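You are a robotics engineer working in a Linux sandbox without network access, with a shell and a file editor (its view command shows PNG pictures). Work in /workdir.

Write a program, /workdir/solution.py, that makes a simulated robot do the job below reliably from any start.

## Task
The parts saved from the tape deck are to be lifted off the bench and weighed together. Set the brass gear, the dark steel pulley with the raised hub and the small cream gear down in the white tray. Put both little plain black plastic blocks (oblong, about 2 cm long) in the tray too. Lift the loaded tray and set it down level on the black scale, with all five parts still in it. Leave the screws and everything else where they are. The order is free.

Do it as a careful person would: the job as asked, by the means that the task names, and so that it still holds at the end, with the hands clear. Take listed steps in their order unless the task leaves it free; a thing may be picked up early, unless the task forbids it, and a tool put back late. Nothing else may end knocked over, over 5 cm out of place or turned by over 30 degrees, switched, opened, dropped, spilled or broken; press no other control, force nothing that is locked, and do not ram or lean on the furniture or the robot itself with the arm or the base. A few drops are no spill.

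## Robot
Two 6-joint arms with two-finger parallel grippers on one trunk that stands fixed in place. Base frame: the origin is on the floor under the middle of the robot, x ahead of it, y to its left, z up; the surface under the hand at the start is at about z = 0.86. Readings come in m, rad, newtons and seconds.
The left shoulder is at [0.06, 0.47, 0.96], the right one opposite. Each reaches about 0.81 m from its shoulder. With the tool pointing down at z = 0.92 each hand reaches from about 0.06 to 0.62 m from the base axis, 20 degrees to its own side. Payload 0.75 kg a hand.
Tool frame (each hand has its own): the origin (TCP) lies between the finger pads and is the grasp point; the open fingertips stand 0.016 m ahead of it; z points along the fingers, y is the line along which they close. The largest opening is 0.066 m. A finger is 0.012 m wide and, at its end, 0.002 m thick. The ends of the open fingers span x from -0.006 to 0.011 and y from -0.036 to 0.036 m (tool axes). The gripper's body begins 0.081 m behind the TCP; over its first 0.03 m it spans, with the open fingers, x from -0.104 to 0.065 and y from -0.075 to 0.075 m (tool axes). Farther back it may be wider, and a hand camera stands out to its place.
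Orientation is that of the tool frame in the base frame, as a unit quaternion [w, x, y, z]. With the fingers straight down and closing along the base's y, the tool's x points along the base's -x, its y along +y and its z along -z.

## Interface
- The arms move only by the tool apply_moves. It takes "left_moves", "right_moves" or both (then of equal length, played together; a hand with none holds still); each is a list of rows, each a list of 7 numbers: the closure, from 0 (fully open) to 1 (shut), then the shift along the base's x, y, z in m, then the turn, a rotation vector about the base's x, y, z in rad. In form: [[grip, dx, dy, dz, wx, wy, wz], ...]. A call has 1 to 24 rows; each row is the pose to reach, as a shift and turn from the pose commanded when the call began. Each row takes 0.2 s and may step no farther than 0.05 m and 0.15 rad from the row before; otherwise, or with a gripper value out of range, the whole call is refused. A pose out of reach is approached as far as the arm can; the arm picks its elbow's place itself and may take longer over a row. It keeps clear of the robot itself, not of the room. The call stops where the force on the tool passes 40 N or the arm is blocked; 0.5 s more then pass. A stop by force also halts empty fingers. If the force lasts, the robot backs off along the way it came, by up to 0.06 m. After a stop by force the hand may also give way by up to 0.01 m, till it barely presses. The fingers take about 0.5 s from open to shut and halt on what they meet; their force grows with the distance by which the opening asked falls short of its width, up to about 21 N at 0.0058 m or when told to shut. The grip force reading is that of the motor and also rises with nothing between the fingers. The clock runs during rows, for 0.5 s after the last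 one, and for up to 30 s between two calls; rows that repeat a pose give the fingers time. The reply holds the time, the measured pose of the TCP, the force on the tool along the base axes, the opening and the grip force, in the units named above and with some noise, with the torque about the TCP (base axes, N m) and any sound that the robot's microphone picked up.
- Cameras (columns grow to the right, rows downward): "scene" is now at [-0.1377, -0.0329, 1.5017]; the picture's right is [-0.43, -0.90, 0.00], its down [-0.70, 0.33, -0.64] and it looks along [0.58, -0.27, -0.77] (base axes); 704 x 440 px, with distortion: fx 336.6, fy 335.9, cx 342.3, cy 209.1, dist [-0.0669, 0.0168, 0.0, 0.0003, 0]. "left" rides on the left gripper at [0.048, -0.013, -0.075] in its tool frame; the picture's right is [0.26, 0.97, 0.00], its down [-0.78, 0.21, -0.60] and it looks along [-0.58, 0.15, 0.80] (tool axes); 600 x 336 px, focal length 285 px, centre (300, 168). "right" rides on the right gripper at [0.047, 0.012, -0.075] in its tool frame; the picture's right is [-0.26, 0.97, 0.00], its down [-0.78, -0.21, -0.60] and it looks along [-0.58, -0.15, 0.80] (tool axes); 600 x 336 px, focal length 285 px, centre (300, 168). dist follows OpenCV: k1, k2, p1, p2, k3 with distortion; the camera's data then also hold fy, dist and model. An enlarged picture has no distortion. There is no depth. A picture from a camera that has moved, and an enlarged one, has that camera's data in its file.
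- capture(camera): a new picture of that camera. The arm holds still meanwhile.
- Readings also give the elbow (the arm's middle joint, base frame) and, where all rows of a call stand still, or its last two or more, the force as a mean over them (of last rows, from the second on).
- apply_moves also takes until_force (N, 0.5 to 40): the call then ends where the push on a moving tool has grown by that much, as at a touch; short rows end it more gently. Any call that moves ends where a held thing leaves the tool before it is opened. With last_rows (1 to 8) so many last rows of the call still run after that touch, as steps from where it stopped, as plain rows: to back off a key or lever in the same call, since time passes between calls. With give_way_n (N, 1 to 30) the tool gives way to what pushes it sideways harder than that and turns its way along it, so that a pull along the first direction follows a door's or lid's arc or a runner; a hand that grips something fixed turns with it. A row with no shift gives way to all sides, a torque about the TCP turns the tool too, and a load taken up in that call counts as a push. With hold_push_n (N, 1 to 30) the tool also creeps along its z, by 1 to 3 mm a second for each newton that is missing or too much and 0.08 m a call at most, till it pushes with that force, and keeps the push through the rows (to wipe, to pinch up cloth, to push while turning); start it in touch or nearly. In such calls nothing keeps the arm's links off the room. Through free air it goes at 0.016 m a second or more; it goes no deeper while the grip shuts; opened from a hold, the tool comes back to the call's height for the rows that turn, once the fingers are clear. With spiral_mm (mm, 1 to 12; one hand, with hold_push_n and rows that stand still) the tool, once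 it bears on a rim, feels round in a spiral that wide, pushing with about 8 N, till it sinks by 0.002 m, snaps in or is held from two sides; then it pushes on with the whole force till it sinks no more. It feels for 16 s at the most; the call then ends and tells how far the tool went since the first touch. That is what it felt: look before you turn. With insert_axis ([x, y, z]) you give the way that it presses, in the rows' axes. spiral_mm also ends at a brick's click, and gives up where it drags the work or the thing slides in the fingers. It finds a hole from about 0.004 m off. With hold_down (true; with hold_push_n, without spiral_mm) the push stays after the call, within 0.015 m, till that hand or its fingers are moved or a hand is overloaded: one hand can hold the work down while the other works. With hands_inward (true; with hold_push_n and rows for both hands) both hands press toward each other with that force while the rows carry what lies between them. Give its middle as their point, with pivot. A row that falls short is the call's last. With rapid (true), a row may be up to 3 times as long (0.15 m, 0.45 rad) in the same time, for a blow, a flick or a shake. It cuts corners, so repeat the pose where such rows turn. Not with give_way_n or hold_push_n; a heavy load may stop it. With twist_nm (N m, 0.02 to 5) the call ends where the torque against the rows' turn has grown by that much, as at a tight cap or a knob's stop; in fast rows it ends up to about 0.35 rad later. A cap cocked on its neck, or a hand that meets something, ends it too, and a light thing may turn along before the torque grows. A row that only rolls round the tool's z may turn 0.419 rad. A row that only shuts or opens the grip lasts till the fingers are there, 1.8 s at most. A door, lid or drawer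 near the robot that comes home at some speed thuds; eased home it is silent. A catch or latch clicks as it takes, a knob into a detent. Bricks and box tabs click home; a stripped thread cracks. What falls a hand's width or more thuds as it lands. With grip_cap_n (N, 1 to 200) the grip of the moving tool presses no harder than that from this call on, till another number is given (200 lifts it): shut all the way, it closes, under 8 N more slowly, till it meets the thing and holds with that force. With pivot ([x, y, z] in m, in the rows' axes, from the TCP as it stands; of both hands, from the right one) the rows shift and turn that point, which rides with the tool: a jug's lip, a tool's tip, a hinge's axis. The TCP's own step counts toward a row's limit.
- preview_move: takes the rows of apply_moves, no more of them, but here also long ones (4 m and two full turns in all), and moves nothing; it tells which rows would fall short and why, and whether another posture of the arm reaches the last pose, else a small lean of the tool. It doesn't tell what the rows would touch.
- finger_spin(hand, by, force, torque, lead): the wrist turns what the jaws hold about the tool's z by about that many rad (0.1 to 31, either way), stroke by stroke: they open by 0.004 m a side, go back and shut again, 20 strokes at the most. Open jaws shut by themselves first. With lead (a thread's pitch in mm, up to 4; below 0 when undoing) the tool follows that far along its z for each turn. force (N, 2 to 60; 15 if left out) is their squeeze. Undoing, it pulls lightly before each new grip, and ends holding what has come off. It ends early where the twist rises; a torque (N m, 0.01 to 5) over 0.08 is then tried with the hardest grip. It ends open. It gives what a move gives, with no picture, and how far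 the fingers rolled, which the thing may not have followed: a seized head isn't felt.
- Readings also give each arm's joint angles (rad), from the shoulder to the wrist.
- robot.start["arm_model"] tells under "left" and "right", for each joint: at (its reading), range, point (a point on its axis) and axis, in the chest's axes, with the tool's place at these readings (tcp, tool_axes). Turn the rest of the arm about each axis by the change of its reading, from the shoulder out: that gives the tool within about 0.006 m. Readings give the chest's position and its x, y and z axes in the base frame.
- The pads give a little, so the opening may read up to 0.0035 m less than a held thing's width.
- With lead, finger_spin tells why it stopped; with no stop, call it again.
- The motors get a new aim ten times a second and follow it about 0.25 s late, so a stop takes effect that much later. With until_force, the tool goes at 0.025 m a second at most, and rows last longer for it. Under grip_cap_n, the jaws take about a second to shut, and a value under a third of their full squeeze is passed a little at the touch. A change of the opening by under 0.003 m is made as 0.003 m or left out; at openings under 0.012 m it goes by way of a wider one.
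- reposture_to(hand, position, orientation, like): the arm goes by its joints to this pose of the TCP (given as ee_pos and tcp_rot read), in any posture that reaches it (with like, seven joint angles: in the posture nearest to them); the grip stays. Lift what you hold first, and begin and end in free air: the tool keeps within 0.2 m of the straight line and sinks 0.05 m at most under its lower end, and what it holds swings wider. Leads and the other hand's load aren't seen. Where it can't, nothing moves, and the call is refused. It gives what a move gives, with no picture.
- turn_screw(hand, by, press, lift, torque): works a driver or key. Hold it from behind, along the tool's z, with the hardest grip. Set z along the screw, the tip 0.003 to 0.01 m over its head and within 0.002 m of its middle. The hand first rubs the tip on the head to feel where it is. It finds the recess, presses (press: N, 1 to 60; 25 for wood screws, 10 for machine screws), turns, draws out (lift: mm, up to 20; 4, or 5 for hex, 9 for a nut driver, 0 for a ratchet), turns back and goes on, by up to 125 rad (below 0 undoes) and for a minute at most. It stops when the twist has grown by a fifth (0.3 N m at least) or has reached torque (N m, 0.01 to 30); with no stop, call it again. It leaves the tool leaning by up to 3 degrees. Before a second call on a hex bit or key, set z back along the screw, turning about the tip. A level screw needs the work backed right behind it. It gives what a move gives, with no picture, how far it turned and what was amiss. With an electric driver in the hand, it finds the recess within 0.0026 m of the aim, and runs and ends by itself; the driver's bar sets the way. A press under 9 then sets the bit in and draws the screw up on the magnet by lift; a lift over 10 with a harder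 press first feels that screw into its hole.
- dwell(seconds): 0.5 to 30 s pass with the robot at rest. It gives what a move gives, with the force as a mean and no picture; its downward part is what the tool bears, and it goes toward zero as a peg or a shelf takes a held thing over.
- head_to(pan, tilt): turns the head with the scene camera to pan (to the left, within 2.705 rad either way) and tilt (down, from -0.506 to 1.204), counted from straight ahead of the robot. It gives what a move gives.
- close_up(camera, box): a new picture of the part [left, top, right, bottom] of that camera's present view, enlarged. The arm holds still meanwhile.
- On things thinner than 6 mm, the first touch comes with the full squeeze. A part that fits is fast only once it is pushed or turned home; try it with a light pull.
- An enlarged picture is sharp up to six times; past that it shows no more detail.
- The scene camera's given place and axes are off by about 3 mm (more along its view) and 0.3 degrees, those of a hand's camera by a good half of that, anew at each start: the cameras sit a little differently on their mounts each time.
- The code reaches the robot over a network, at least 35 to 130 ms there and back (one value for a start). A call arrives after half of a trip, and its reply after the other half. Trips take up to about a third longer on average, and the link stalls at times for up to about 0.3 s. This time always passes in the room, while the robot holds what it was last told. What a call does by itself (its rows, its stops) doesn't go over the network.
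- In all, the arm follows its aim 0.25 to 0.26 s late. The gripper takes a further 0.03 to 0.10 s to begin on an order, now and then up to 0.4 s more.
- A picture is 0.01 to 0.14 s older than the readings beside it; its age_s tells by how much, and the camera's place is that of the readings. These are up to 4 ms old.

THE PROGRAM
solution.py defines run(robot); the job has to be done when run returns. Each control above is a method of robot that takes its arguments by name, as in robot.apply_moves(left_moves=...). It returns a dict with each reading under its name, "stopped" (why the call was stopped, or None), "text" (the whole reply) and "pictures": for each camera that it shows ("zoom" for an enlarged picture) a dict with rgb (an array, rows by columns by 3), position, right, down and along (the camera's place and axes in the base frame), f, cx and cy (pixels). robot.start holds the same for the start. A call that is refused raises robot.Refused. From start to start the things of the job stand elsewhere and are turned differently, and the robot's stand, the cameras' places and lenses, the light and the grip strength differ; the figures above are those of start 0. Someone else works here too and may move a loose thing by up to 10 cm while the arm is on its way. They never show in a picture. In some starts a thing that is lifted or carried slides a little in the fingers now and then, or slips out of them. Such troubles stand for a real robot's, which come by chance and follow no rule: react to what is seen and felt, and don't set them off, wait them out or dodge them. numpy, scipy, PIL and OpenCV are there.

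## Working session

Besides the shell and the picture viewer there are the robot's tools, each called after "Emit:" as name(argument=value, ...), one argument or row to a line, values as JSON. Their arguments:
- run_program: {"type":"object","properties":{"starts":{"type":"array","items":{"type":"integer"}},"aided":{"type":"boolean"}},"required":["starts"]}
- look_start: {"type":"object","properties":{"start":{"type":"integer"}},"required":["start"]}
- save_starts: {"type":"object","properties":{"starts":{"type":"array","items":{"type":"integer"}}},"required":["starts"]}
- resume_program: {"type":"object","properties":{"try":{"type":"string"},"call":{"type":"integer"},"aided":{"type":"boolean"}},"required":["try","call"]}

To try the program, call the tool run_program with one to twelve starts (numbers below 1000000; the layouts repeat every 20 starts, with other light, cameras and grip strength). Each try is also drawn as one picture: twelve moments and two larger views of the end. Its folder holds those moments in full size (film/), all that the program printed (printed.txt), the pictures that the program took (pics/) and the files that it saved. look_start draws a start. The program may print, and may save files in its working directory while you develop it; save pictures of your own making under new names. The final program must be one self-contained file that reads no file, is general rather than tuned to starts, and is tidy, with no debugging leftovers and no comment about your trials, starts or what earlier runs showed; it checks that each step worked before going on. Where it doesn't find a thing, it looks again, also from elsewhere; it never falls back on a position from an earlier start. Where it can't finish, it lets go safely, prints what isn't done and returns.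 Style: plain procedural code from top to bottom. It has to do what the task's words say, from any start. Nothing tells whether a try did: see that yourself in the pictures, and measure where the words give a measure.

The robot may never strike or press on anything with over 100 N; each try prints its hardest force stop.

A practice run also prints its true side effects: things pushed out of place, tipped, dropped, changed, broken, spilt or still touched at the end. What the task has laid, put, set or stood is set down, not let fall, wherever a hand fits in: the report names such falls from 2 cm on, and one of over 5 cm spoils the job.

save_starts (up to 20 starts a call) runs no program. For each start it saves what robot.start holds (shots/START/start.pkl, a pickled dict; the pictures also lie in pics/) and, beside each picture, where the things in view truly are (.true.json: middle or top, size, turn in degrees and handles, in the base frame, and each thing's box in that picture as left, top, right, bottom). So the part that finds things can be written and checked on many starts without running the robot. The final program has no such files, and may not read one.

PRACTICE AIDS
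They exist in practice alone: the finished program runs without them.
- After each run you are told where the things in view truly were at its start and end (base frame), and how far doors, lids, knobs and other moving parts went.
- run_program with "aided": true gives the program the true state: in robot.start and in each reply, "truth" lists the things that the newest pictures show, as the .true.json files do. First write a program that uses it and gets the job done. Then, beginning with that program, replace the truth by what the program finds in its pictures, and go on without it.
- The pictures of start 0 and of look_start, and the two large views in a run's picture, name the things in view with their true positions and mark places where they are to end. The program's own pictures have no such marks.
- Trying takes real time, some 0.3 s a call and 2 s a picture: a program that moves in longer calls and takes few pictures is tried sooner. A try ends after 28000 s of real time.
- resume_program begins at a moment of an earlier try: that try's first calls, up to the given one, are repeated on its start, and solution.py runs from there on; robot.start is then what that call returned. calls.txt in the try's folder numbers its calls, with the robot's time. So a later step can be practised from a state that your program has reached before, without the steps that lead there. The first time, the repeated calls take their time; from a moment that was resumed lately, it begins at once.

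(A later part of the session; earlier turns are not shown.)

```bash
cd /workdir && ls && wc -l dev/sol.py && sed -n 1,480p dev/sol.py
```

```text
__pycache__
dev
mk.sh
pics
runs
shots
solution.py
start0
tile.py
929 dev/sol.py
"""Put the five tape deck parts in the white tray and set the loaded tray on the black scale.

A thing is a dict of kind, place (the middle of its underside) and yaw.
A pose of a hand is x, y, z of the point between the fingertips, then heading, pitch and roll:
with all three at zero the fingers point down and close along y, and pitch leans them ahead.
"""
import cv2
import numpy as np
from scipy import ndimage
from scipy.optimize import least_squares
from scipy.spatial.transform import Rotation

BENCH_Z = 0.86
UP = np.array([0.0, 0.0, 1.0])

# Every thing is a stack of rounded slabs: (length, width, corner radius, bottom, top).
SLABS = {
    "gear": [(0.036, 0.036, 0.018, 0.0, 0.005), (0.012, 0.012, 0.006, 0.0, 0.012)],
    "pulley": [(0.039, 0.039, 0.0195, 0.0, 0.006), (0.013, 0.013, 0.0065, 0.0, 0.014)],
    "pinion": [(0.025, 0.025, 0.0125, 0.0, 0.006), (0.010, 0.010, 0.005, 0.0, 0.013)],
    "block": [(0.0165, 0.0095, 0.001, 0.0, 0.0065)],
    "tray": [(0.170, 0.120, 0.010, 0.015, 0.016)],
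    "scale": [(0.220, 0.170, 0.016, 0.013, 0.018)],
}
WANTED = {"pulley": 1, "gear": 1, "pinion": 1, "block": 2}
TRAY_FLOOR = 0.004
TRAY_HEIGHT = SLABS["tray"][0][4]
SCALE_HEIGHT = SLABS["scale"][0][4]

# The top view of the bench: its near right corner, its size in cells, and the size of a cell.
MAP_ORIGIN = np.array([0.12, -0.70])
MAP_CELLS = (640, 1160)
CELL = 0.001
MAP_Z = BENCH_Z + 0.003
HEAD_POSES = [(-0.12, 0.88), (0.15, 0.80), (-0.40, 0.95)]

SHOULDER = {"left": np.array([0.06, 0.47, 0.96]), "right": np.array([0.06, -0.47, 0.96])}
PARKED = {"left": np.array([0.26, 0.48, 1.07, 0, 0, 0]), "right": np.array([0.26, -0.50, 1.07, 0, 0, 0])}
WIDEST = 0.066
TIP_TO_WRIST = 0.216
WRIST_REACH = 0.572
WRIST_SWING = 1.9
PITCHES = (0.0, 0.2, 0.35, 0.5, 0.62)
CLEAR = 0.016
HOVER = 0.032
TRANSIT = 0.11

# Outlines of the right hand's open fingertips as its camera sees them, in the tool frame.
FINGERTIPS = np.array([[(5.3, -45.0, 16), (7.8, -33.2, 16), (-1.5, -33.2, 16), (-8.9, -38.4, 16)],
                       [(-6.6, 35.3, 16), (-1.5, 33.2, 16), (7.8, 33.2, 16), (4.9, 43.2, 16)]]) / 1000


# ---------------------------------------------------------------- geometry

def turn(angle):
    return Rotation.from_rotvec(UP * angle).as_matrix()


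def wrap(angle, period=2 * np.pi):
    return (angle + period / 2) % period - period / 2


def distance(a, b):
    """Distance along the bench."""
    return np.linalg.norm(np.asarray(a)[..., :2] - np.asarray(b)[..., :2], axis=-1)


def solid(thing):
    """Corner points of a thing."""
    angles = (np.arange(32) + 0.5) * np.pi / 16
    ring = np.column_stack([np.cos(angles), np.sin(angles)])
    points = []
    for length, width, radius, bottom, top in SLABS[thing["kind"]]:
        flat = np.sign(ring) * [length / 2 - radius, width / 2 - radius] + radius * ring
        points += [np.column_stack([flat, np.full(32, z)]) for z in (bottom, top)]
    return np.vstack(points) @ turn(thing["yaw"]).T + thing["place"]


def outside(thing, points):
    """How far points lie outside a thing's footprint; below zero within it."""
    length, width, radius = SLABS[thing["kind"]][0][:3]
    local = (points[..., :2] - thing["place"][:2]) @ turn(thing["yaw"])[:2, :2]
    beyond = np.abs(local) - [length / 2 - radius, width / 2 - radius]
    return np.linalg.norm(np.maximum(beyond, 0), axis=-1) + np.minimum(beyond.max(axis=-1), 0) - radius


def grid(*axes):
    """All combinations of the values of some axes, one to a row."""
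    return np.stack(np.meshgrid(*axes, indexing="ij"), -1).reshape(-1, len(axes))


def map_points(z):
    cells = np.stack(np.meshgrid(*map(np.arange, MAP_CELLS), indexing="ij"), -1)
    return np.dstack([MAP_ORIGIN + CELL * cells, np.full(MAP_CELLS, z)])


def map_value(layer, points):
    cells = np.clip(np.round((points[..., :2] - MAP_ORIGIN) / CELL).astype(int), 0, np.array(MAP_CELLS) - 1)
    return layer[cells[..., 0], cells[..., 1]]


# ---------------------------------------------------------------- pictures

def camera_axes(view):
    return np.column_stack([view["right"], view["down"], view["along"]])


def project(view, points):
    local = (points - view["position"]) @ camera_axes(view)
    return view["f"] * local[..., :2] / np.maximum(local[..., 2:], 0.005) + [view["cx"], view["cy"]]


def margin(view, pixels):
    """Distance of pixels from the border of a picture."""
    size = np.array(view["rgb"].shape[1::-1]) - 1
    return np.minimum(pixels, size - pixels).min(axis=-1)


def channels(rgb):
    return np.moveaxis(cv2.GaussianBlur(rgb.astype(np.float32), (0, 0), 0.9), -1, 0)


def warmth(rgb):
    """High on the orange bench, lit or shaded, and low on the things that lie on it."""
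    red, green, _ = channels(rgb)
    return np.log(np.maximum(red - green, 0) + 0.06 * red + 6)


def blueness(rgb):
    return np.log(channels(rgb)[2] + 6)


def silhouette(view, points, count):
    """Points spread along the outline of a convex solid, and the outward normals in the picture."""
    pixels = project(view, points)
    order = cv2.convexHull(pixels.astype(np.float32), returnPoints=False)[:, 0]
    order = np.append(order, order[0])
    along = np.append(0, np.cumsum(np.linalg.norm(np.diff(points[order], axis=0), axis=1)))
    marks = (np.arange(count) + 0.5) * along[-1] / count
    spread = np.column_stack([np.interp(marks, along, points[order, k]) for k in range(3)])
    return spread, normals_of(np.diff(pixels[order], axis=0)[np.searchsorted(along, marks) - 1])


def normals_of(tangents):
    return tangents[:, ::-1] * [1, -1] / np.linalg.norm(tangents, axis=1, keepdims=True)


def contrast(image, pixels, normals, width):
    """How much the image rises from just inside to just outside an outline."""
    inner, outer = (ndimage.map_coordinates(image, [p[..., 1], p[..., 0]], order=1, cval=np.nan)
                    for p in (pixels - width * normals, pixels + width * normals))
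    return np.nan_to_num(outer - inner)


def fit(view, image, thing, reach):
    """Slide and turn a thing's outline onto the edges of a picture.

    The thing comes back with the share of its outline that lies on an edge, and their strength."""
    shifts = grid(np.linspace(-1, 1, 9), np.linspace(-1, 1, 9), [0])
    pixel = np.linalg.norm(thing["place"] - view["position"]) / view["f"]
    swing = {"block": 0.5, "tray": 0.15, "scale": 0.15}.get(thing["kind"], 0.0)
    while True:
        width = max(1.5, reach / 4 / pixel)
        soft = cv2.GaussianBlur(image, (0, 0), width / 3)
        tries = []
        for yaw in np.unique(thing["yaw"] + np.linspace(-swing, swing, 9)):
            points, normals = silhouette(view, solid(dict(thing, yaw=yaw)), 64)
            rise = contrast(soft, project(view, points + reach * shifts[:, None]), normals, width)
            edge = np.tanh(rise / 0.6).mean(axis=1)
            k = edge.argmax()
            tries.append(dict(thing, place=thing["place"] + reach * shifts[k], yaw=yaw,
                              edge=edge[k], share=(rise[k] > 0.2).mean()))
        thing = max(tries, key=lambda t: t["edge"])
        if reach / 4 < 0.6 * pixel:
            return thing
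        reach, swing = reach / 2, swing / 2


def colours(view, thing):
    """Colours of the pixels within a thing's outline, and of those just round it."""
    mask = np.ones(view["rgb"].shape[:2], np.uint8)
    cv2.fillConvexPoly(mask, cv2.convexHull(np.int32(np.round(project(view, solid(thing))))), 0)
    pixel = np.linalg.norm(thing["place"] - view["position"]) / view["f"]
    off = cv2.distanceTransform(mask, cv2.DIST_L2, 3) * pixel
    within = cv2.erode(1 - mask, np.ones((3, 3))) > 0
    return view["rgb"][within] + 1.0, view["rgb"][(off > 0.0025) & (off < 0.006)] + 1.0


def top_view(views, z):
    """Pictures laid flat on a level plane; rows run along x."""
    points = map_points(z)
    flat, depth = np.zeros(MAP_CELLS + (3,), np.uint8), np.zeros(MAP_CELLS)
    for view in views:
        pixels = project(view, points).astype(np.float32)
        inside = margin(view, pixels)
        better = inside > depth
        flat[better] = cv2.remap(view["rgb"], pixels, None, cv2.INTER_LINEAR)[better]
        depth[better] = inside[better]
    return flat


def dips(image, size, full):
    """From 0 to 1: how far the image dips under its surroundings, in spots smaller than size."""
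    around = cv2.morphologyEx(cv2.GaussianBlur(image, (0, 0), 1.2), cv2.MORPH_CLOSE, np.ones((size, size)))
    return np.clip((around - image - 0.15) / full, 0, 1)


def candidates(likeness, kind, z, count):
    """The things of a kind whose footprints fit a likeness map best."""
    length, width = SLABS[kind][0][:2]
    shrink, steps = (4, 18) if width > 0.1 else (1, 1 if length == width else 8)
    small = cv2.blur(likeness.astype(np.float32), (shrink, shrink))[::shrink, ::shrink]
    cell = CELL * shrink
    half = int(0.75 * np.hypot(length, width) / cell) + 3
    cells = grid(*[np.arange(-half, half + 1)] * 2).reshape(2 * half + 1, -1, 2)
    yaws, scores = np.arange(steps) * np.pi / steps, []
    for yaw in yaws:
        off = outside({"kind": kind, "place": np.zeros(3), "yaw": yaw}, cell * cells)
        core, ring = off <= 0, (off > 0.002) & (off <= 0.005 + width / 12)
        scores.append(cv2.filter2D(small, -1, core / core.sum() - ring / ring.sum()))
    best = np.max(scores, axis=0)
    peaks = np.argwhere(best == ndimage.maximum_filter(best, int(1.5 * width / cell)))
    peaks = peaks[np.argsort(-best[tuple(peaks.T)])[:count]]
    return [{"kind": kind, "place": np.append(MAP_ORIGIN + cell * np.array([i, j]), z),
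             "yaw": yaws[np.argmax([s[i, j] for s in scores])], "like": best[i, j]} for i, j in peaks]


# ---------------------------------------------------------------- the scene camera

def aim_head(job, pan, tilt):
    job["now"] = job["robot"].head_to(pan=pan, tilt=tilt)
    job["wide"] = job["robot"].capture(camera="scene")["pictures"]["scene"]


def close_up(job, middle, width):
    """An enlarged picture of the scene, so many pixels wide, about a pixel."""
    size = np.array(job["wide"]["rgb"].shape[1::-1])
    half = size * min(width / size[0], 1) / 2
    middle = np.clip(middle, half, size - half)
    box = [int(v) for v in np.concatenate([middle - half, middle + half])]
    return job["robot"].close_up(camera="scene", box=box)["pictures"]["zoom"]


def look_at(job, place, radius):
    wide = job["wide"]
    span = radius * wide["f"] / ((place - wide["position"]) @ wide["along"])
    return close_up(job, project(wide, place), 2.7 * span)


def look_over_bench(job):
    """Enlarged pictures that together cover the bench within the arms' reach."""
    wide = job["wide"]
    width = 0.72 * wide["f"]
    half = np.array([0.5, 0.31]) * width
    pixels = project(wide, grid([0.17, 0.73], [-0.62, 0.43], [BENCH_Z]))
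    low = np.maximum(pixels.min(axis=0), 0) + half
    high = np.minimum(pixels.max(axis=0), wide["rgb"].shape[1::-1]) - half
    counts = np.ceil(np.maximum(high - low, 0) / (2 * half - 28)).astype(int) + 1
    return [close_up(job, middle, width) for middle in grid(*map(np.linspace, low, high, counts))]


def bench_colour(flat):
    red, green, blue = channels(flat)
    return np.median(flat[(red > 1.25 * green) & (green > 1.2 * blue) & (red > 60)], axis=0)


def find_large(job, kind, flat):
    """Where the white tray or the black scale may be in a top view, the best match first."""
    red, green, blue = channels(flat)
    bench = job["bench"]
    pale = (blue + 4) / (red + 4) > 1.6 * bench[2] / bench[0]
    if kind == "tray":
        likeness = pale * np.clip(green / bench[1] - 0.2, 0, 1)
    else:
        likeness = pale & (red < 0.33 * bench[0]) & (flat.max(axis=-1) > 0)
    return [thing for thing in candidates(likeness, kind, BENCH_Z, 2) if thing["like"] > 0.25]


def refine_large(view, thing, reach):
    image = warmth(view["rgb"])
    return fit(view, image - blueness(view["rgb"]) if thing["kind"] == "tray" else image, thing, reach)


def display_end(flat, scale):
    """The scale, turned so that its x runs away from the display and the button."""
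    patch = grid(np.linspace(0.07, 0.09, 5), np.linspace(-0.02, 0.02, 9), [0]) @ turn(scale["yaw"]).T
    middle = scale["place"]
    ahead, behind = (map_value(flat[..., 1], middle + side * patch).mean() for side in (1, -1))
    return dict(scale, yaw=scale["yaw"] + np.pi * (ahead > behind))


def looks_right(part, view):
    """Whether an outline holds the colour of its kind and has bare bench all round it."""
    within, around = colours(view, part)
    if len(within) < 10 or len(around) < 10:
        return False
    own, (red, green, blue) = np.median(within, axis=0), np.median(around, axis=0)
    warm = around[:, 0] - around[:, 1]
    part["clear"] = (warm > 0.55 * np.quantile(warm, 0.7)).mean()
    if not 0.10 < (red - green) / (red + green) < 0.36 or (green - blue) / (green + blue) < 0.13:
        return False
    yellow = (own[1] - own[2]) / (own[1] + own[2] + 10)
    light = np.quantile(within[:, 1], 0.75) / red
    merit = part["like"] + part["share"] + part["clear"]
    return {"gear": merit > 2.55 and yellow > 0.27,
            "pulley": merit > 2.6 and yellow < 0.24 and part["edge"] > 0.73,
            "pinion": merit > 2.6 and light > 0.47,
            "block": merit > 2.55 and light < 0.35}[part["kind"]]


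def find_loose(job, tiles, flat):
    """The parts that lie on the bench, the best match first for each kind."""
    warm = warmth(flat)
    large, small = dips(warm, 51, 0.5), dips(warm, 21, 0.7)
    images = [warmth(tile["rgb"]) for tile in tiles]
    loose = []
    for kind in WANTED:
        found = []
        for part in candidates(small if kind == "block" else large, kind, BENCH_Z, 12 if kind == "block" else 5):
            k = np.argmax([margin(tile, project(tile, part["place"])) for tile in tiles])
            part = fit(tiles[k], images[k], part, 0.004)
            if looks_right(part, tiles[k]) and all(outside(other, part["place"]) > 0.003 for other in loose):
                found.append(part)
        found.sort(key=lambda p: -(p["like"] + p["edge"] + p["clear"]))
        loose += found[:WANTED[kind] - sum(p["kind"] == kind for p in job["loaded"])]
    return loose, large


def find_loaded(view, tray):
    """The parts that lie in the tray."""
    floor = tray["place"][2] + TRAY_FLOOR
    flat, points = top_view([view], floor + 0.004), map_points(floor)
    _, green, blue = channels(flat) + 5
    free = outside(tray, points) < -0.005
    dark = dips(blueness(flat), 51, 1.0) * free
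    filled = ndimage.binary_fill_holes(cv2.morphologyEx(np.uint8(dark > 0.05), cv2.MORPH_CLOSE, disc(0.002)))
    loaded = []
    for kind, likeness, least in (("gear", green > 1.4 * blue, 0.4), ("pulley", filled, 0.62),
                                  ("pinion", filled, 0.55), ("block", dark > 0.85, 0.3)):
        for part in candidates(likeness & free, kind, floor, WANTED[kind]):
            note("in tray", kind, part["like"])
            if part["like"] > least:
                loaded.append(part)
                free &= outside(part, points) > 0.004
    return loaded


def shadow_of(job, thing, grow):
    """The cells of the top view that a thing covers as the scene camera sees it."""
    eye, points = job["wide"]["position"], solid(thing)
    flat = eye + (points - eye) * (MAP_Z - eye[2]) / (points[:, 2:] - eye[2])
    cells = np.round((np.vstack([flat, points])[:, :2] - MAP_ORIGIN) / CELL).astype(np.int32)
    mask = cv2.fillConvexPoly(np.zeros(MAP_CELLS, np.uint8), cv2.convexHull(cells[:, ::-1].copy()), 1)
    return cv2.dilate(mask, disc(grow)) > 0


def disc(radius):
    size = 2 * int(radius / CELL) + 1
    return cv2.getStructuringElement(cv2.MORPH_ELLIPSE, (size, size))


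def map_clutter(job, flat, spots):
    """Mark what is not bare bench, the job's own things aside; bulky things count as tall."""
    red, green, blue = channels(flat) + 4
    bench = job["bench"]
    hue = (red - green) / (red + green) / ((bench[0] - bench[1]) / (bench[0] + bench[1]))
    yellow = (green - blue) / (green + blue) / ((bench[1] - bench[2]) / (bench[1] + bench[2]))
    odd = (hue < 0.6) | (hue > 1.9) | (yellow < 0.4)
    bench_edge = np.argmax(odd.mean(axis=1) < 0.5)
    fine = dips(warmth(flat), 21, 0.5) > 0.7
    clutter = odd | fine
    for thing in [job["tray"], job["scale"]] + job["loose"]:
        clutter &= ~shadow_of(job, thing, 0.006)
    clutter[:bench_edge + 12] = False
    clutter = clutter.astype(np.uint8)
    bulk = cv2.morphologyEx(cv2.morphologyEx(clutter, cv2.MORPH_CLOSE, disc(0.003)), cv2.MORPH_OPEN, disc(0.022))
    job["clutter"] = clutter > 0
    job["bulk"] = cv2.dilate(bulk, np.ones((28, 9)), anchor=(4, 0)) > 0
    job["bench_edge"] = MAP_ORIGIN[0] + CELL * bench_edge


def survey(job):
    """Find the tray, the scale, the parts and the clutter. Both hands have to be parked."""
    tiles = look_over_bench(job)
    flat = top_view(tiles, MAP_Z)
    job["bench"] = bench_colour(flat)
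    scale, tray = find_large(job, "scale", flat), find_large(job, "tray", flat)
    if scale is None or tray is None:
        return False
    job["scale"] = display_end(top_view(tiles, BENCH_Z + SCALE_HEIGHT), refine_large(job, scale))
    view = look_at(job, tray["place"], 0.16)
    job["tray"] = refine_large(job, tray, view)
    note("tray", job["tray"]["place"], np.degrees(job["tray"]["yaw"]), job["tray"]["share"], view=view, thing=job["tray"])
    job["loose"], spots = find_loose(job, tiles, flat)
    map_clutter(job, flat, spots)
    job["flat"] = flat
    return True


def look_again(job, last):
    """The tray or the scale as it stands now, seen past a hand: the same dict if it has not moved."""
    view = look_at(job, last["place"], 0.22)
    still = refine_large(view, last, 0.003)
    top = last["place"][2] + SLABS[last["kind"]][0][4]
    tries = [last] + [dict(found, place=np.append(found["place"][:2], last["place"][2]))
                      for found in find_large(job, last["kind"], top_view([view], top))]
    best = max((refine_large(view, thing, reach) for thing in tries for reach in (0.01, 0.025)),
               key=lambda thing: thing["edge"])
    if best["edge"] < still["edge"] + 0.06:
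        return last
    return dict(best, yaw=last["yaw"] + wrap(best["yaw"] - last["yaw"], np.pi))


# ---------------------------------------------------------------- the arms

def tool_axes(pose):
    angles = pose[..., 3:] * [1, -1, 1]
    return Rotation.from_euler("ZYX", angles).as_matrix() * [-1, 1, -1]


def fingertip(pitch):
    """The point between the fingertips, in the tool frame; leaning, it is at their lower corner."""
    return np.array([0.003 + 0.008 * np.clip(pitch, 0, 0.6), 0.0, 0.016])


def tcp_of(pose):
    return pose[:3] - tool_axes(pose) @ fingertip(pose[4])


def bearing(hand, points):
    return np.arctan2(points[..., 1] - SHOULDER[hand][1], points[..., 0] - SHOULDER[hand][0])


def raised(pose, height):
    return pose + [0, 0, height, 0, 0, 0]


def posture(job, hand):
    """The tool's place and axes as read, and how they change with each joint's angle."""
    now, model = job["now"], job["model"][hand]
    position = np.array(now[hand + "_ee_pos"])
    axes = Rotation.from_quat(np.roll(now[hand + "_tcp_rot"], -1)).as_matrix()
    rotation, shift, columns = np.array(now["chest axes"]).T, np.array(now["chest position"]), []
    for at, point, axis, angle in zip(model["at"], np.array(model["point"]), np.array(model["axis"]),
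                                      now[hand + "_joint angles"]):
        if axis.any():
            columns.append(np.append(np.cross(rotation @ axis, position - rotation @ point - shift), rotation @ axis))
            joint = Rotation.from_rotvec(axis * (angle - at)).as_matrix()
            rotation, shift = rotation @ joint, shift + rotation @ (point - joint @ point)
    return {"tcp": position, "axes": axes, "jacobian": np.transpose(columns)}


def true_tool(read, offsets):
    """The tool's place and axes once the joints' offsets are allowed for."""
    error = read["jacobian"] @ offsets
    return read["tcp"] + error[:3], Rotation.from_rotvec(error[3:]).as_matrix() @ read["axes"]


def pose_of(hand, tcp, axes):
    heading, pitch, roll = Rotation.from_matrix(axes * [-1, 1, -1]).as_euler("ZYX") * [1, -1, 1]
    tip = tcp + axes @ fingertip(pitch)
    outward = bearing(hand, tip)
    return np.append(tip, [outward + wrap(heading - outward), pitch, roll])


def hand_pose(job, hand):
    return pose_of(hand, *true_tool(posture(job, hand), job["offsets"][hand]))


def send(job, hand, rows):
    """Play rows of shifts and turns at the hand's present grip; whether they ran to their end."""
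    rows = [[job["grip"][hand], *map(float, row)] for row in rows]
    job["now"] = job["robot"].apply_moves(**{hand + "_moves": rows})
    return job["now"]["stopped"] is None


def move(job, hand, goal, step=0.04):
    """One call that goes straight from where the hand is to a pose."""
    start = hand_pose(job, hand)
    way = goal - start
```

```bash
cd /workdir && sed -n 480,1000p dev/sol.py
```

```text
    way = goal - start
    count = int(np.clip(np.ceil(max(np.linalg.norm(way[:3]) / step, np.abs(way[3:]).sum() / (3 * step))), 1, 24))
    return send(job, hand, [np.append(tcp_of(pose) - tcp_of(start),
                                      Rotation.from_matrix(tool_axes(pose) @ tool_axes(start).T).as_rotvec())
                            for pose in np.linspace(start, goal, count + 1)[1:]])


def travel(job, hand, goal, leg=0.5, step=0.04):
    """Go straight to a pose in legs, each of which makes good the sag of the one before."""
    start = hand_pose(job, hand)
    way = goal - start
    count = int(np.ceil(max(np.linalg.norm(way[:3]) / leg, np.abs(way[3:]).sum() / (4.5 * leg), 1)))
    return all(move(job, hand, pose, step) for pose in np.linspace(start, goal, count + 1)[1:])


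def settle(job, hand, goal, tolerance=0.002):
    """Close in on a pose until the readings agree with it."""
    for _ in range(5):
        error = hand_pose(job, hand) - goal
        if np.abs(error[:3]).max() < tolerance and np.abs(error[3:]).max() < 10 * tolerance:
            return True
        if not move(job, hand, goal, 0.02):
            break
    return False


def set_gap(job, hand, gap):
    job["grip"][hand] = float(np.clip(1 - gap / WIDEST, 0, 1))
    send(job, hand, np.zeros((2, 6)))


def finger_gap(job, hand):
    return job["now"][hand + "_finger_gap"]


def above(hand, pose):
    """A pose at transit height from which the hand comes down to a pose, drawn in to be in reach."""
    high = np.append(pose[:2], [BENCH_Z + TRANSIT, *pose[3:]])
    wrist = high[:3] - TIP_TO_WRIST * tool_axes(high)[:, 2] - SHOULDER[hand]
    spare = np.sqrt((WRIST_REACH - 0.01) ** 2 - wrist[2] ** 2) / np.linalg.norm(wrist[:2]) - 1
    high[:2] += wrist[:2] * min(spare, 0)
    return high


def approach(job, hand, pose):
    return travel(job, hand, above(hand, pose)) and travel(job, hand, pose, 0.05, 0.02)


def shoulder_swing(job, hand):
    """The tool's shift and turn for each metre that it rises when only the shoulder turns."""
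    swing = posture(job, hand)["jacobian"][:, 1]
    return swing / swing[2]


def nod(job, hand, height):
    """Raise or lower the hand from the shoulder alone; gives how far it has risen.

    Friction holds the other joints still, so the fingers do not skid on what they touch."""
    before = hand_pose(job, hand)[2]
    send(job, hand, np.linspace(0, height * shoulder_swing(job, hand), int(abs(height) / 0.006) + 2)[1:])
    return hand_pose(job, hand)[2] - before


def rise(job, hand):
    """Lift the hand just clear of what it rests on."""
    rest = CLEAR
    for _ in range(4):
        if rest > 0.003:
            rest -= nod(job, hand, rest + 0.003)


def lower(job, hand, pose, beyond):
    """Bring the hand down to a pose, and at most so far beyond it, stopping at the first touch."""
    swing = CLEAR * shoulder_swing(job, hand)
    start = pose_of(hand, tcp_of(pose) + swing[:3], Rotation.from_rotvec(swing[3:]).as_matrix() @ tool_axes(pose))
    settle(job, hand, start, 0.0025)
    moving, pushed = False, 0.0
    while True:
        height = hand_pose(job, hand)[2] - pose[2]
        if height + beyond < 0.001:
            break
        step = min(np.clip(height - 0.003, 0.002, 0.005), height + beyond)
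        sunk = -nod(job, hand, -step)
        pushed += step - sunk
        if (moving and sunk < 0.4 * step) or pushed > 0.025 or job["now"]["stopped"]:
            break
        moving = moving or sunk > 0.6 * step
    return hand_pose(job, hand)


def park(job, hand):
    """Rise clear of the bench, then go out of the scene camera's way."""
    pose = hand_pose(job, hand)
    if pose[2] < BENCH_Z + TRANSIT - 0.02:
        rise(job, hand)
        travel(job, hand, raised(above(hand, pose), 0.01), step=0.025)
    for _ in range(3):
        if travel(job, hand, PARKED[hand]):
            break


# ---------------------------------------------------------------- the hand cameras

def hand_picture(job, hand):
    return dict(job["robot"].capture(camera=hand)["pictures"][hand], read=posture(job, hand))


def in_tool(picture):
    """A hand's picture with its camera placed in the tool frame."""
    read = picture["read"]
    right, down, along = (read["axes"].T @ camera_axes(picture)).T
    return dict(picture, position=(picture["position"] - read["tcp"]) @ read["axes"],
                right=right, down=down, along=along)


def corrected(picture, offsets, mount):
    """A hand's picture with its camera placed where it truly is."""
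    local, (tcp, axes) = in_tool(picture), true_tool(picture["read"], offsets)
    right, down, along = (axes @ camera_axes(local)).T
    return dict(picture, position=tcp + axes @ (local["position"] + mount), right=right, down=down, along=along)


def hand_view(job, hand):
    return corrected(hand_picture(job, hand), job["offsets"][hand], job["mount"][hand])


def measure_mount(hand, pictures):
    """How far a hand's camera sits from its given place, judged by the open fingertips."""
    view = in_tool(pictures[0])
    corners = FINGERTIPS * [1, 1 if hand == "right" else -1, 1]
    starts, ends = corners[:, :-1].reshape(-1, 3), corners[:, 1:].reshape(-1, 3)
    points = np.linspace(starts, ends, 10)[1:-1].reshape(-1, 3)
    normals = normals_of(np.tile(project(view, ends) - project(view, starts), (8, 1)))
    images = [np.log(channels(picture["rgb"])[0] + 6) for picture in pictures]
    mount = np.zeros(3)
    for reach in (0.006, 0.001):
        tries = mount + reach * grid(*[np.linspace(-1, 1, 19)] * 3)
        pixels = project(view, points - tries[:, None])
        edge = np.mean([np.tanh(np.abs(contrast(image, pixels, normals, 1.2)) / 1.5) for image in images], (0, 2))
        mount = tries[np.argmax(edge - 500 * (tries ** 2).sum(axis=1))]
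    return mount


def whiteness(rgb):
    """About 1 on the tray, -1 on the bench and 0 on dark things."""
    red, _, blue = channels(rgb) + 3
    return cv2.GaussianBlur(np.float32((red > 55) * (1.0 * (blue > 0.68 * red) - (blue < 0.6 * red))), (0, 0), 0.8)


def rim_matches(view, image, corners, span):
    """Points of the tray's rim, and the pixels and normals of the edges found near them."""
    points, normals = silhouette(view, corners, 200)
    far = ((project(view, points - 0.001 * UP) - project(view, points)) * normals).sum(axis=1) < 0
    points, normals = points[far], normals[far]
    pixels = project(view, points) + np.arange(-span, span + 0.1, 0.25)[:, None, None] * normals
    drop = -contrast(image, pixels, normals, 1.2)
    good = drop.max(axis=0) > 1.1
    return points[good], pixels[drop.argmax(axis=0), np.arange(len(points))][good], normals[good]


def measure_offsets(pictures, mount, tray):
    """The joints' offsets that lay the tray's rim onto its edges, and how many points then fit."""
    images, corners, offsets = [whiteness(picture["rgb"]) for picture in pictures], solid(tray), np.zeros(6)

    def misses(offsets):
        return np.concatenate([((project(corrected(picture, offsets, mount), points) - pixels) * normals).sum(axis=1)
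                               for picture, (points, pixels, normals) in zip(pictures, matches)])

    for span in (40, 28, 16, 8, 4, 4):
        matches = [rim_matches(corrected(picture, offsets, mount), image, corners, span)
                   for picture, image in zip(pictures, images)]
        offsets = least_squares(lambda x: np.append(misses(x), x / [0.01, 0.01, 0.01, 0.03, 0.03, 0.04]),
                                offsets, loss="soft_l1", x_scale=0.01).x
    return offsets, int((np.abs(misses(offsets)) < 1.5).sum())


def calibrate(job, hand):
    """Look at the tray from two sides to learn where the hand and its camera truly are."""
    tray, pictures = job["tray"], []
    job["grip"][hand] = 0.0
    for side in (-0.4, 0.4):
        heading = bearing(hand, tray["place"]) + side
        poses = np.array([[*(tray["place"] - turn(heading)[:, 0] * (0.06 + 0.25 * pitch) + UP * 0.1),
                           heading, pitch, 0] for pitch in PITCHES])
        pose = poses[np.argmax(np.append(in_reach(hand, poses)[:-1], True))]
        travel(job, hand, above(hand, pose))
        settle(job, hand, above(hand, pose), 0.008)
        pictures.append(hand_picture(job, hand))
    park(job, hand)
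    if distance(look_again(job, "tray")["place"], tray["place"]) > 0.004:
        return
    mount = measure_mount(hand, pictures)
    offsets, count = measure_offsets(pictures, mount, tray)
    note("calib", hand, np.degrees(offsets), mount * 1000, count)
    if count > 80:
        job["offsets"][hand], job["mount"][hand] = offsets, mount
        job["calibrated"].add(hand)


def sight(job, hand, part):
    """A part as the hand's camera sees it near its known place, or None."""
    view = hand_view(job, hand)
    seen = fit(view, warmth(view["rgb"]), part, 0.009)
    note("sight", part["kind"], (seen["place"] - part["place"]) * 1000, seen["share"], seen["edge"], view=view, thing=seen)
    return seen if seen["share"] > 0.4 else None


# ---------------------------------------------------------------- planning

def in_reach(hand, poses):
    wrist = poses[:, :3] + UP * 0.02 - TIP_TO_WRIST * tool_axes(poses)[:, :, 2] - SHOULDER[hand]
    return (np.linalg.norm(wrist, axis=1) < WRIST_REACH) & (np.abs(poses[:, 3] - bearing(hand, poses)) < WRIST_SWING)


def obstacles(job, skip):
    """Maps of the distance to the nearest low thing and to the nearest tall one."""
    points = map_points(MAP_Z)
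    low = job["clutter"] | (np.abs(outside(job["tray"], points) + 0.001) < 0.0015) & (skip is not job["tray"])
    for thing in job["loose"] + job["loaded"] + [job["scale"]] * int(job["tray"]["place"][2] < MAP_Z):
        if thing is not skip:
            low |= outside(thing, points) < 0.001
    return [cv2.distanceTransform(np.uint8(~mask), cv2.DIST_L2, 5) * CELL for mask in (low, job["bulk"])]


def crowding(maps, poses, gap):
    """The cost of how near the fingers, the hand and its camera come to other things."""
    points = [(0.003 + x * (0.005 + 0.3 * up), side * (gap / 2 + 0.001 + 0.3 * up), 0.016 - up)
              for x in (-1, 1) for side in (-1, 1) for up in (0.0, 0.012, 0.04, 0.07)]
    points += [(0.003, side * (gap / 2 - 0.006), 0.016) for side in (-1, 1)]
    points += [(x, y, -0.081) for x, y in ((0, -0.075), (0, 0.075), (-0.104, -0.03), (-0.104, 0.03))]
    points += [(0.065, y, -0.065) for y in (-0.03, 0.03)]
    points = poses[:, None, :3] + (np.array(points) - fingertip(0)) @ tool_axes(poses).transpose(0, 2, 1)
    room = np.min([np.hypot(map_value(layer, points), np.maximum(points[..., 2] - BENCH_Z - height, 0))
                   for layer, height in zip(maps, (0.018, 0.07))], axis=0)
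    return 3 * np.exp(-room / 0.005).sum(axis=1)


def strain(hand, poses):
    """The cost of the arm's posture; endless out of reach."""
    cost = 2 * poses[:, 4] + 0.15 * (poses[:, 3] - bearing(hand, poses)) ** 2
    return np.where(in_reach(hand, poses), cost, np.inf)


def grasps(part, hand, pitch):
    """Ways to take a part: pose, the width between the fingers, and the cost of a poor hold."""
    length, width = SLABS[part["kind"]][0][:2]
    outward = bearing(hand, part["place"])
    if length == width:
        ways = [(heading, width, 0.0) for heading in np.arange(-7, 8) * 0.25]
    else:
        ways = [(wrap(part["yaw"] + quarter * np.pi / 2 + skew - outward), length if quarter % 2 else width,
                 0.8 * (quarter % 2) + 4 * abs(skew)) for quarter in range(4) for skew in (-0.25, 0, 0.25)]
    return [(np.array([*part["place"], outward + heading, pitch, 0]), across, cost) for heading, across, cost in ways]


def spots_in_tray(job, part):
    """Places on the tray's floor, with their costs: the load is balanced and the walls' middles stay free."""
    tray = job["tray"]
    local = grid(np.linspace(-0.06, 0.06, 13), np.linspace(-0.036, 0.036, 9), [TRAY_FLOOR])
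    wishes = np.array({"pulley": [(0.048, 0.016)], "gear": [(-0.048, -0.016)], "pinion": [(0.0, 0.0)],
                       "block": [(0.045, -0.03), (-0.045, 0.03)]}[part["kind"]])
    spots = local @ turn(tray["yaw"]).T + tray["place"]
    cost = 30 * distance(local[:, None], wishes).min(axis=1)
    cost += 5 * ((np.abs(local[:, 0]) < 0.025) & (np.abs(local[:, 1]) > 0.02))
    return spots, cost + 20 * (spots[:, 0] < job["bench_edge"] + 0.025)


def spots_on_bench(job, maps, other):
    """Free places from which the other hand can take a part on, with their costs."""
    spots = grid(np.arange(job["bench_edge"] + 0.05, 0.5, 0.015), np.arange(-0.2, 0.2, 0.015), [BENCH_Z])
    spots = spots[(outside(job["tray"], spots) > 0.03) & (distance(spots, SHOULDER[other]) < 0.6)]
    cost = 15 * np.maximum(distance(spots, SHOULDER[other]) - 0.54, 0)
    return spots, 8 + cost + 40 * np.maximum(0.06 - np.minimum(*(map_value(m, spots) for m in maps)), 0)


def best_set_down(job, maps, part, hand, pitch):
    """The cheapest pose in which to set a part down, in the tray or else for the other hand."""
    length = SLABS[part["kind"]][0][0]
    other = "left" if hand == "right" else "right"
    choices = [spots_in_tray(job, part)]
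    if distance(part["place"], SHOULDER[other]) > 0.61:
        choices.append(spots_on_bench(job, maps, other))
    spots, costs = map(np.concatenate, zip(*choices))
    costs += 20 * np.exp(-(map_value(maps[0], spots) - length / 2) / 0.004)
    index, swing = grid(np.arange(len(spots)), np.arange(-4, 5) * 0.35).T
    index = index.astype(int)
    poses = np.column_stack([spots[index], bearing(hand, spots[index]) + swing, 0 * swing + pitch, 0 * swing])
    costs = costs[index] + strain(hand, poses) + crowding(maps, poses, length + 0.01)
    return costs.min(), poses[costs.argmin()]


def plan_transfer(job, part):
    """The hand, the grasp, the width across it and the set-down pose for a part, or None."""
    maps, plans = obstacles(job, part), []
    for hand in SHOULDER:
        for pitch in PITCHES:
            ways = grasps(part, hand, pitch)
            costs = [cost + strain(hand, pose[None])[0] + crowding(maps, pose[None], width + 0.02)[0]
                     for pose, width, cost in ways]
            if np.isfinite(min(costs)):
                grasp, width, _ = ways[np.argmin(costs)]
                cost, goal = best_set_down(job, maps, part, hand, pitch)
                plans.append((min(costs) + cost, hand, grasp, width, goal))
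    plans = [plan for plan in plans if np.isfinite(plan[0])]
    note("plan", part["kind"], *["%s%.1f:%.1f" % (p[1][0], p[2][4], p[0]) for p in plans])
    return min(plans, key=lambda plan: plan[0])[1:] if plans else None


def route(job, hand, start, goal, radius):
    """Poses along a short way at carrying height that keeps a radius clear of tall things."""
    tall = cv2.distanceTransform(np.uint8(~job["bulk"]), cv2.DIST_L2, 5) * CELL
    ways = []
    for share, dx, dy in grid([0.3, 0.5, 0.7], *[np.linspace(-0.12, 0.12, 13)] * 2):
        via = start + share * (goal - start) + [dx, dy, 0, 0, 0, 0]
        path = np.vstack([np.linspace(start, via, 15), np.linspace(via, goal, 15)])
        lengths = np.append(distance(path[1:], path[:-1]), 0)
        cost = lengths @ (1 + 400 * np.maximum(radius - map_value(tall, path), 0)) + 0.01 * np.hypot(dx, dy)
        ways.append((cost + (distance(via, SHOULDER[hand]) > max(distance([start, goal], SHOULDER[hand]))), via))
    return [min(ways, key=lambda way: way[0])[1], goal]


# ---------------------------------------------------------------- the steps

def pick(job, hand, part, grasp, width):
    """Take a part off the bench by its sides; whether it is in the fingers afterwards."""
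    job["grip"][hand] = 1 - (width + 0.022) / WIDEST
    if not approach(job, hand, raised(grasp, HOVER)):
        return False
    settle(job, hand, raised(grasp, HOVER), 0.004)
    seen = sight(job, hand, part)
    for _ in range(3):
        if seen is None:
            return False
        aim = np.array([*seen["place"], grasp[3] + seen["yaw"] - part["yaw"], *grasp[4:]])
        down = lower(job, hand, aim, 0.008)
        seen = sight(job, hand, seen)
        note("down", (down - aim)[:3] * 1000, np.degrees((down - aim)[3:]), job["now"][hand + "_contact_force"])
        if seen is not None:
            off = np.abs((seen["place"] - down[:3]) @ turn(down[3]))
            if off[0] < 0.0035 and off[1] < 0.005 and off[2] < 0.0045:
                break
        rise(job, hand)
    else:
        return False
    set_gap(job, hand, 0.0)
    note("gap", finger_gap(job, hand), width)
    if abs(finger_gap(job, hand) - width) > 0.007:
        set_gap(job, hand, width + 0.022)
        return False
    rise(job, hand)
    move(job, hand, raised(down, HOVER), 0.01)
    return holding(job, hand)


def holding(job, hand):
    return finger_gap(job, hand) > 0.003


def carry(job, hand, goal):
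    """Carry a part low over the bench to a pose; whether it is still held there."""
    for pose in route(job, hand, hand_pose(job, hand), goal, 0.045):
        if not travel(job, hand, pose, 0.06, 0.025) or not holding(job, hand):
            return False
    return True


def transfer(job, part):
    """Bring a part from the bench into the tray, or to where the other hand can take it."""
    plan = plan_transfer(job, part)
    if plan is None:
        return
    hand, grasp, width, goal = plan
    if hand not in job["calibrated"]:
        calibrate(job, hand)
        return
    note("transfer", hand, grasp, goal)
    if pick(job, hand, part, grasp, width):
        carried = carry(job, hand, raised(goal, HOVER))
        tray = look_again(job, "tray")
        note("tray", (tray["place"] - job["tray"]["place"]) * 1000, tray["share"], carried)
        if holding(job, hand):
            down = lower(job, hand, goal, 0.006)
            note("set", (down - goal)[:3] * 1000, np.degrees((down - goal)[3:]), job["now"][hand + "_contact_force"])
            set_gap(job, hand, finger_gap(job, hand) + 0.011)
            if outside(tray, down) < 0:
                job["loaded"].append(dict(part, place=down[:3]))
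    park(job, hand)


def plan_weighing(job):
    """The poses in which the right hand takes the tray by a long wall and sets it on the scale."""
    tray, scale, maps, plans = job["tray"], job["scale"], obstacles(job, job["tray"]), []
    target = scale["place"] + turn(scale["yaw"]) @ [0.012, 0, SCALE_HEIGHT]
    for side, flip, end, pitch in grid([-1, 1], [0, np.pi], [-np.pi / 2, np.pi / 2], PITCHES[:3]):
        poses = []
        for place, yaw in ((tray["place"], tray["yaw"]), (target, scale["yaw"] + end)):
            wall = place + turn(yaw) @ [0, side * 0.059, TRAY_FLOOR]
            outward = bearing("right", wall)
            poses.append([*wall, outward + wrap(yaw + flip - outward), pitch, 0])
        poses = np.array(poses)
        cost = strain("right", poses).sum() + 4 * pitch + crowding(maps, poses[:1], 0.024)[0]
        plans.append((cost + 0.5 * abs(poses[1, 3] - poses[0, 3]), *poses))
    cost, grasp, goal = min(plans, key=lambda plan: plan[0])
    return (grasp, goal) if np.isfinite(cost) else None


def weigh(job):
    hand = "right"
    if hand not in job["calibrated"]:
        calibrate(job, hand)
    grasp, goal = plan_weighing(job)
    note("weigh", grasp, goal)
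    job["grip"][hand] = 1 - 0.024 / WIDEST
    approach(job, hand, raised(grasp, HOVER))
    settle(job, hand, raised(grasp, HOVER), 0.004)
    note("hover", view=hand_view(job, hand), thing=job["tray"])
    down = lower(job, hand, raised(grasp, 0.0015), 0.0)
    note("down", (down - grasp)[:3] * 1000, np.degrees((down - grasp)[3:]), job["now"][hand + "_contact_force"])
    set_gap(job, hand, 0.0)
    note("gap", finger_gap(job, hand), view=hand_view(job, hand), thing=job["tray"])
    rise(job, hand)
    settle(job, hand, raised(grasp, 0.04), 0.004)
    note("lifted", finger_gap(job, hand), view=hand_view(job, hand))
    note("lifted", view=look_at(job, job["tray"]["place"], 0.2))
    travel(job, hand, raised(goal, 0.04 - SCALE_HEIGHT), 0.05, 0.015)
    note("over", finger_gap(job, hand), view=hand_view(job, hand))
    note("over", view=look_at(job, job["scale"]["place"], 0.2))
    down = lower(job, hand, raised(goal, 0.0015), 0.008)
    note("down", (down - goal)[:3] * 1000, np.degrees((down - goal)[3:]), job["now"][hand + "_contact_force"])
    set_gap(job, hand, 0.022)
    park(job, hand)
    note("end", view=look_at(job, job["scale"]["place"], 0.16))


def run(robot):
    job = {"robot": robot, "now": robot.start, "model": robot.start["arm_model"], "loaded": [], "calibrated": set(),
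           "grip": {hand: 0.0 for hand in SHOULDER}, "offsets": {hand: np.zeros(6) for hand in SHOULDER},
           "mount": {hand: np.zeros(3) for hand in SHOULDER}}
    for hand in SHOULDER:
        park(job, hand)
    aim_head(job, *HEAD_POSES[0])
    for _ in range(16):
        if not survey(job):
            print("no tray or scale")
            return
        note("survey", *["%s %.3f %.3f," % (p["kind"], *p["place"][:2]) for p in job["loose"]], job=job)
        if not job["loose"]:
            break
        transfer(job, job["loose"][0])
    weigh(job)
```

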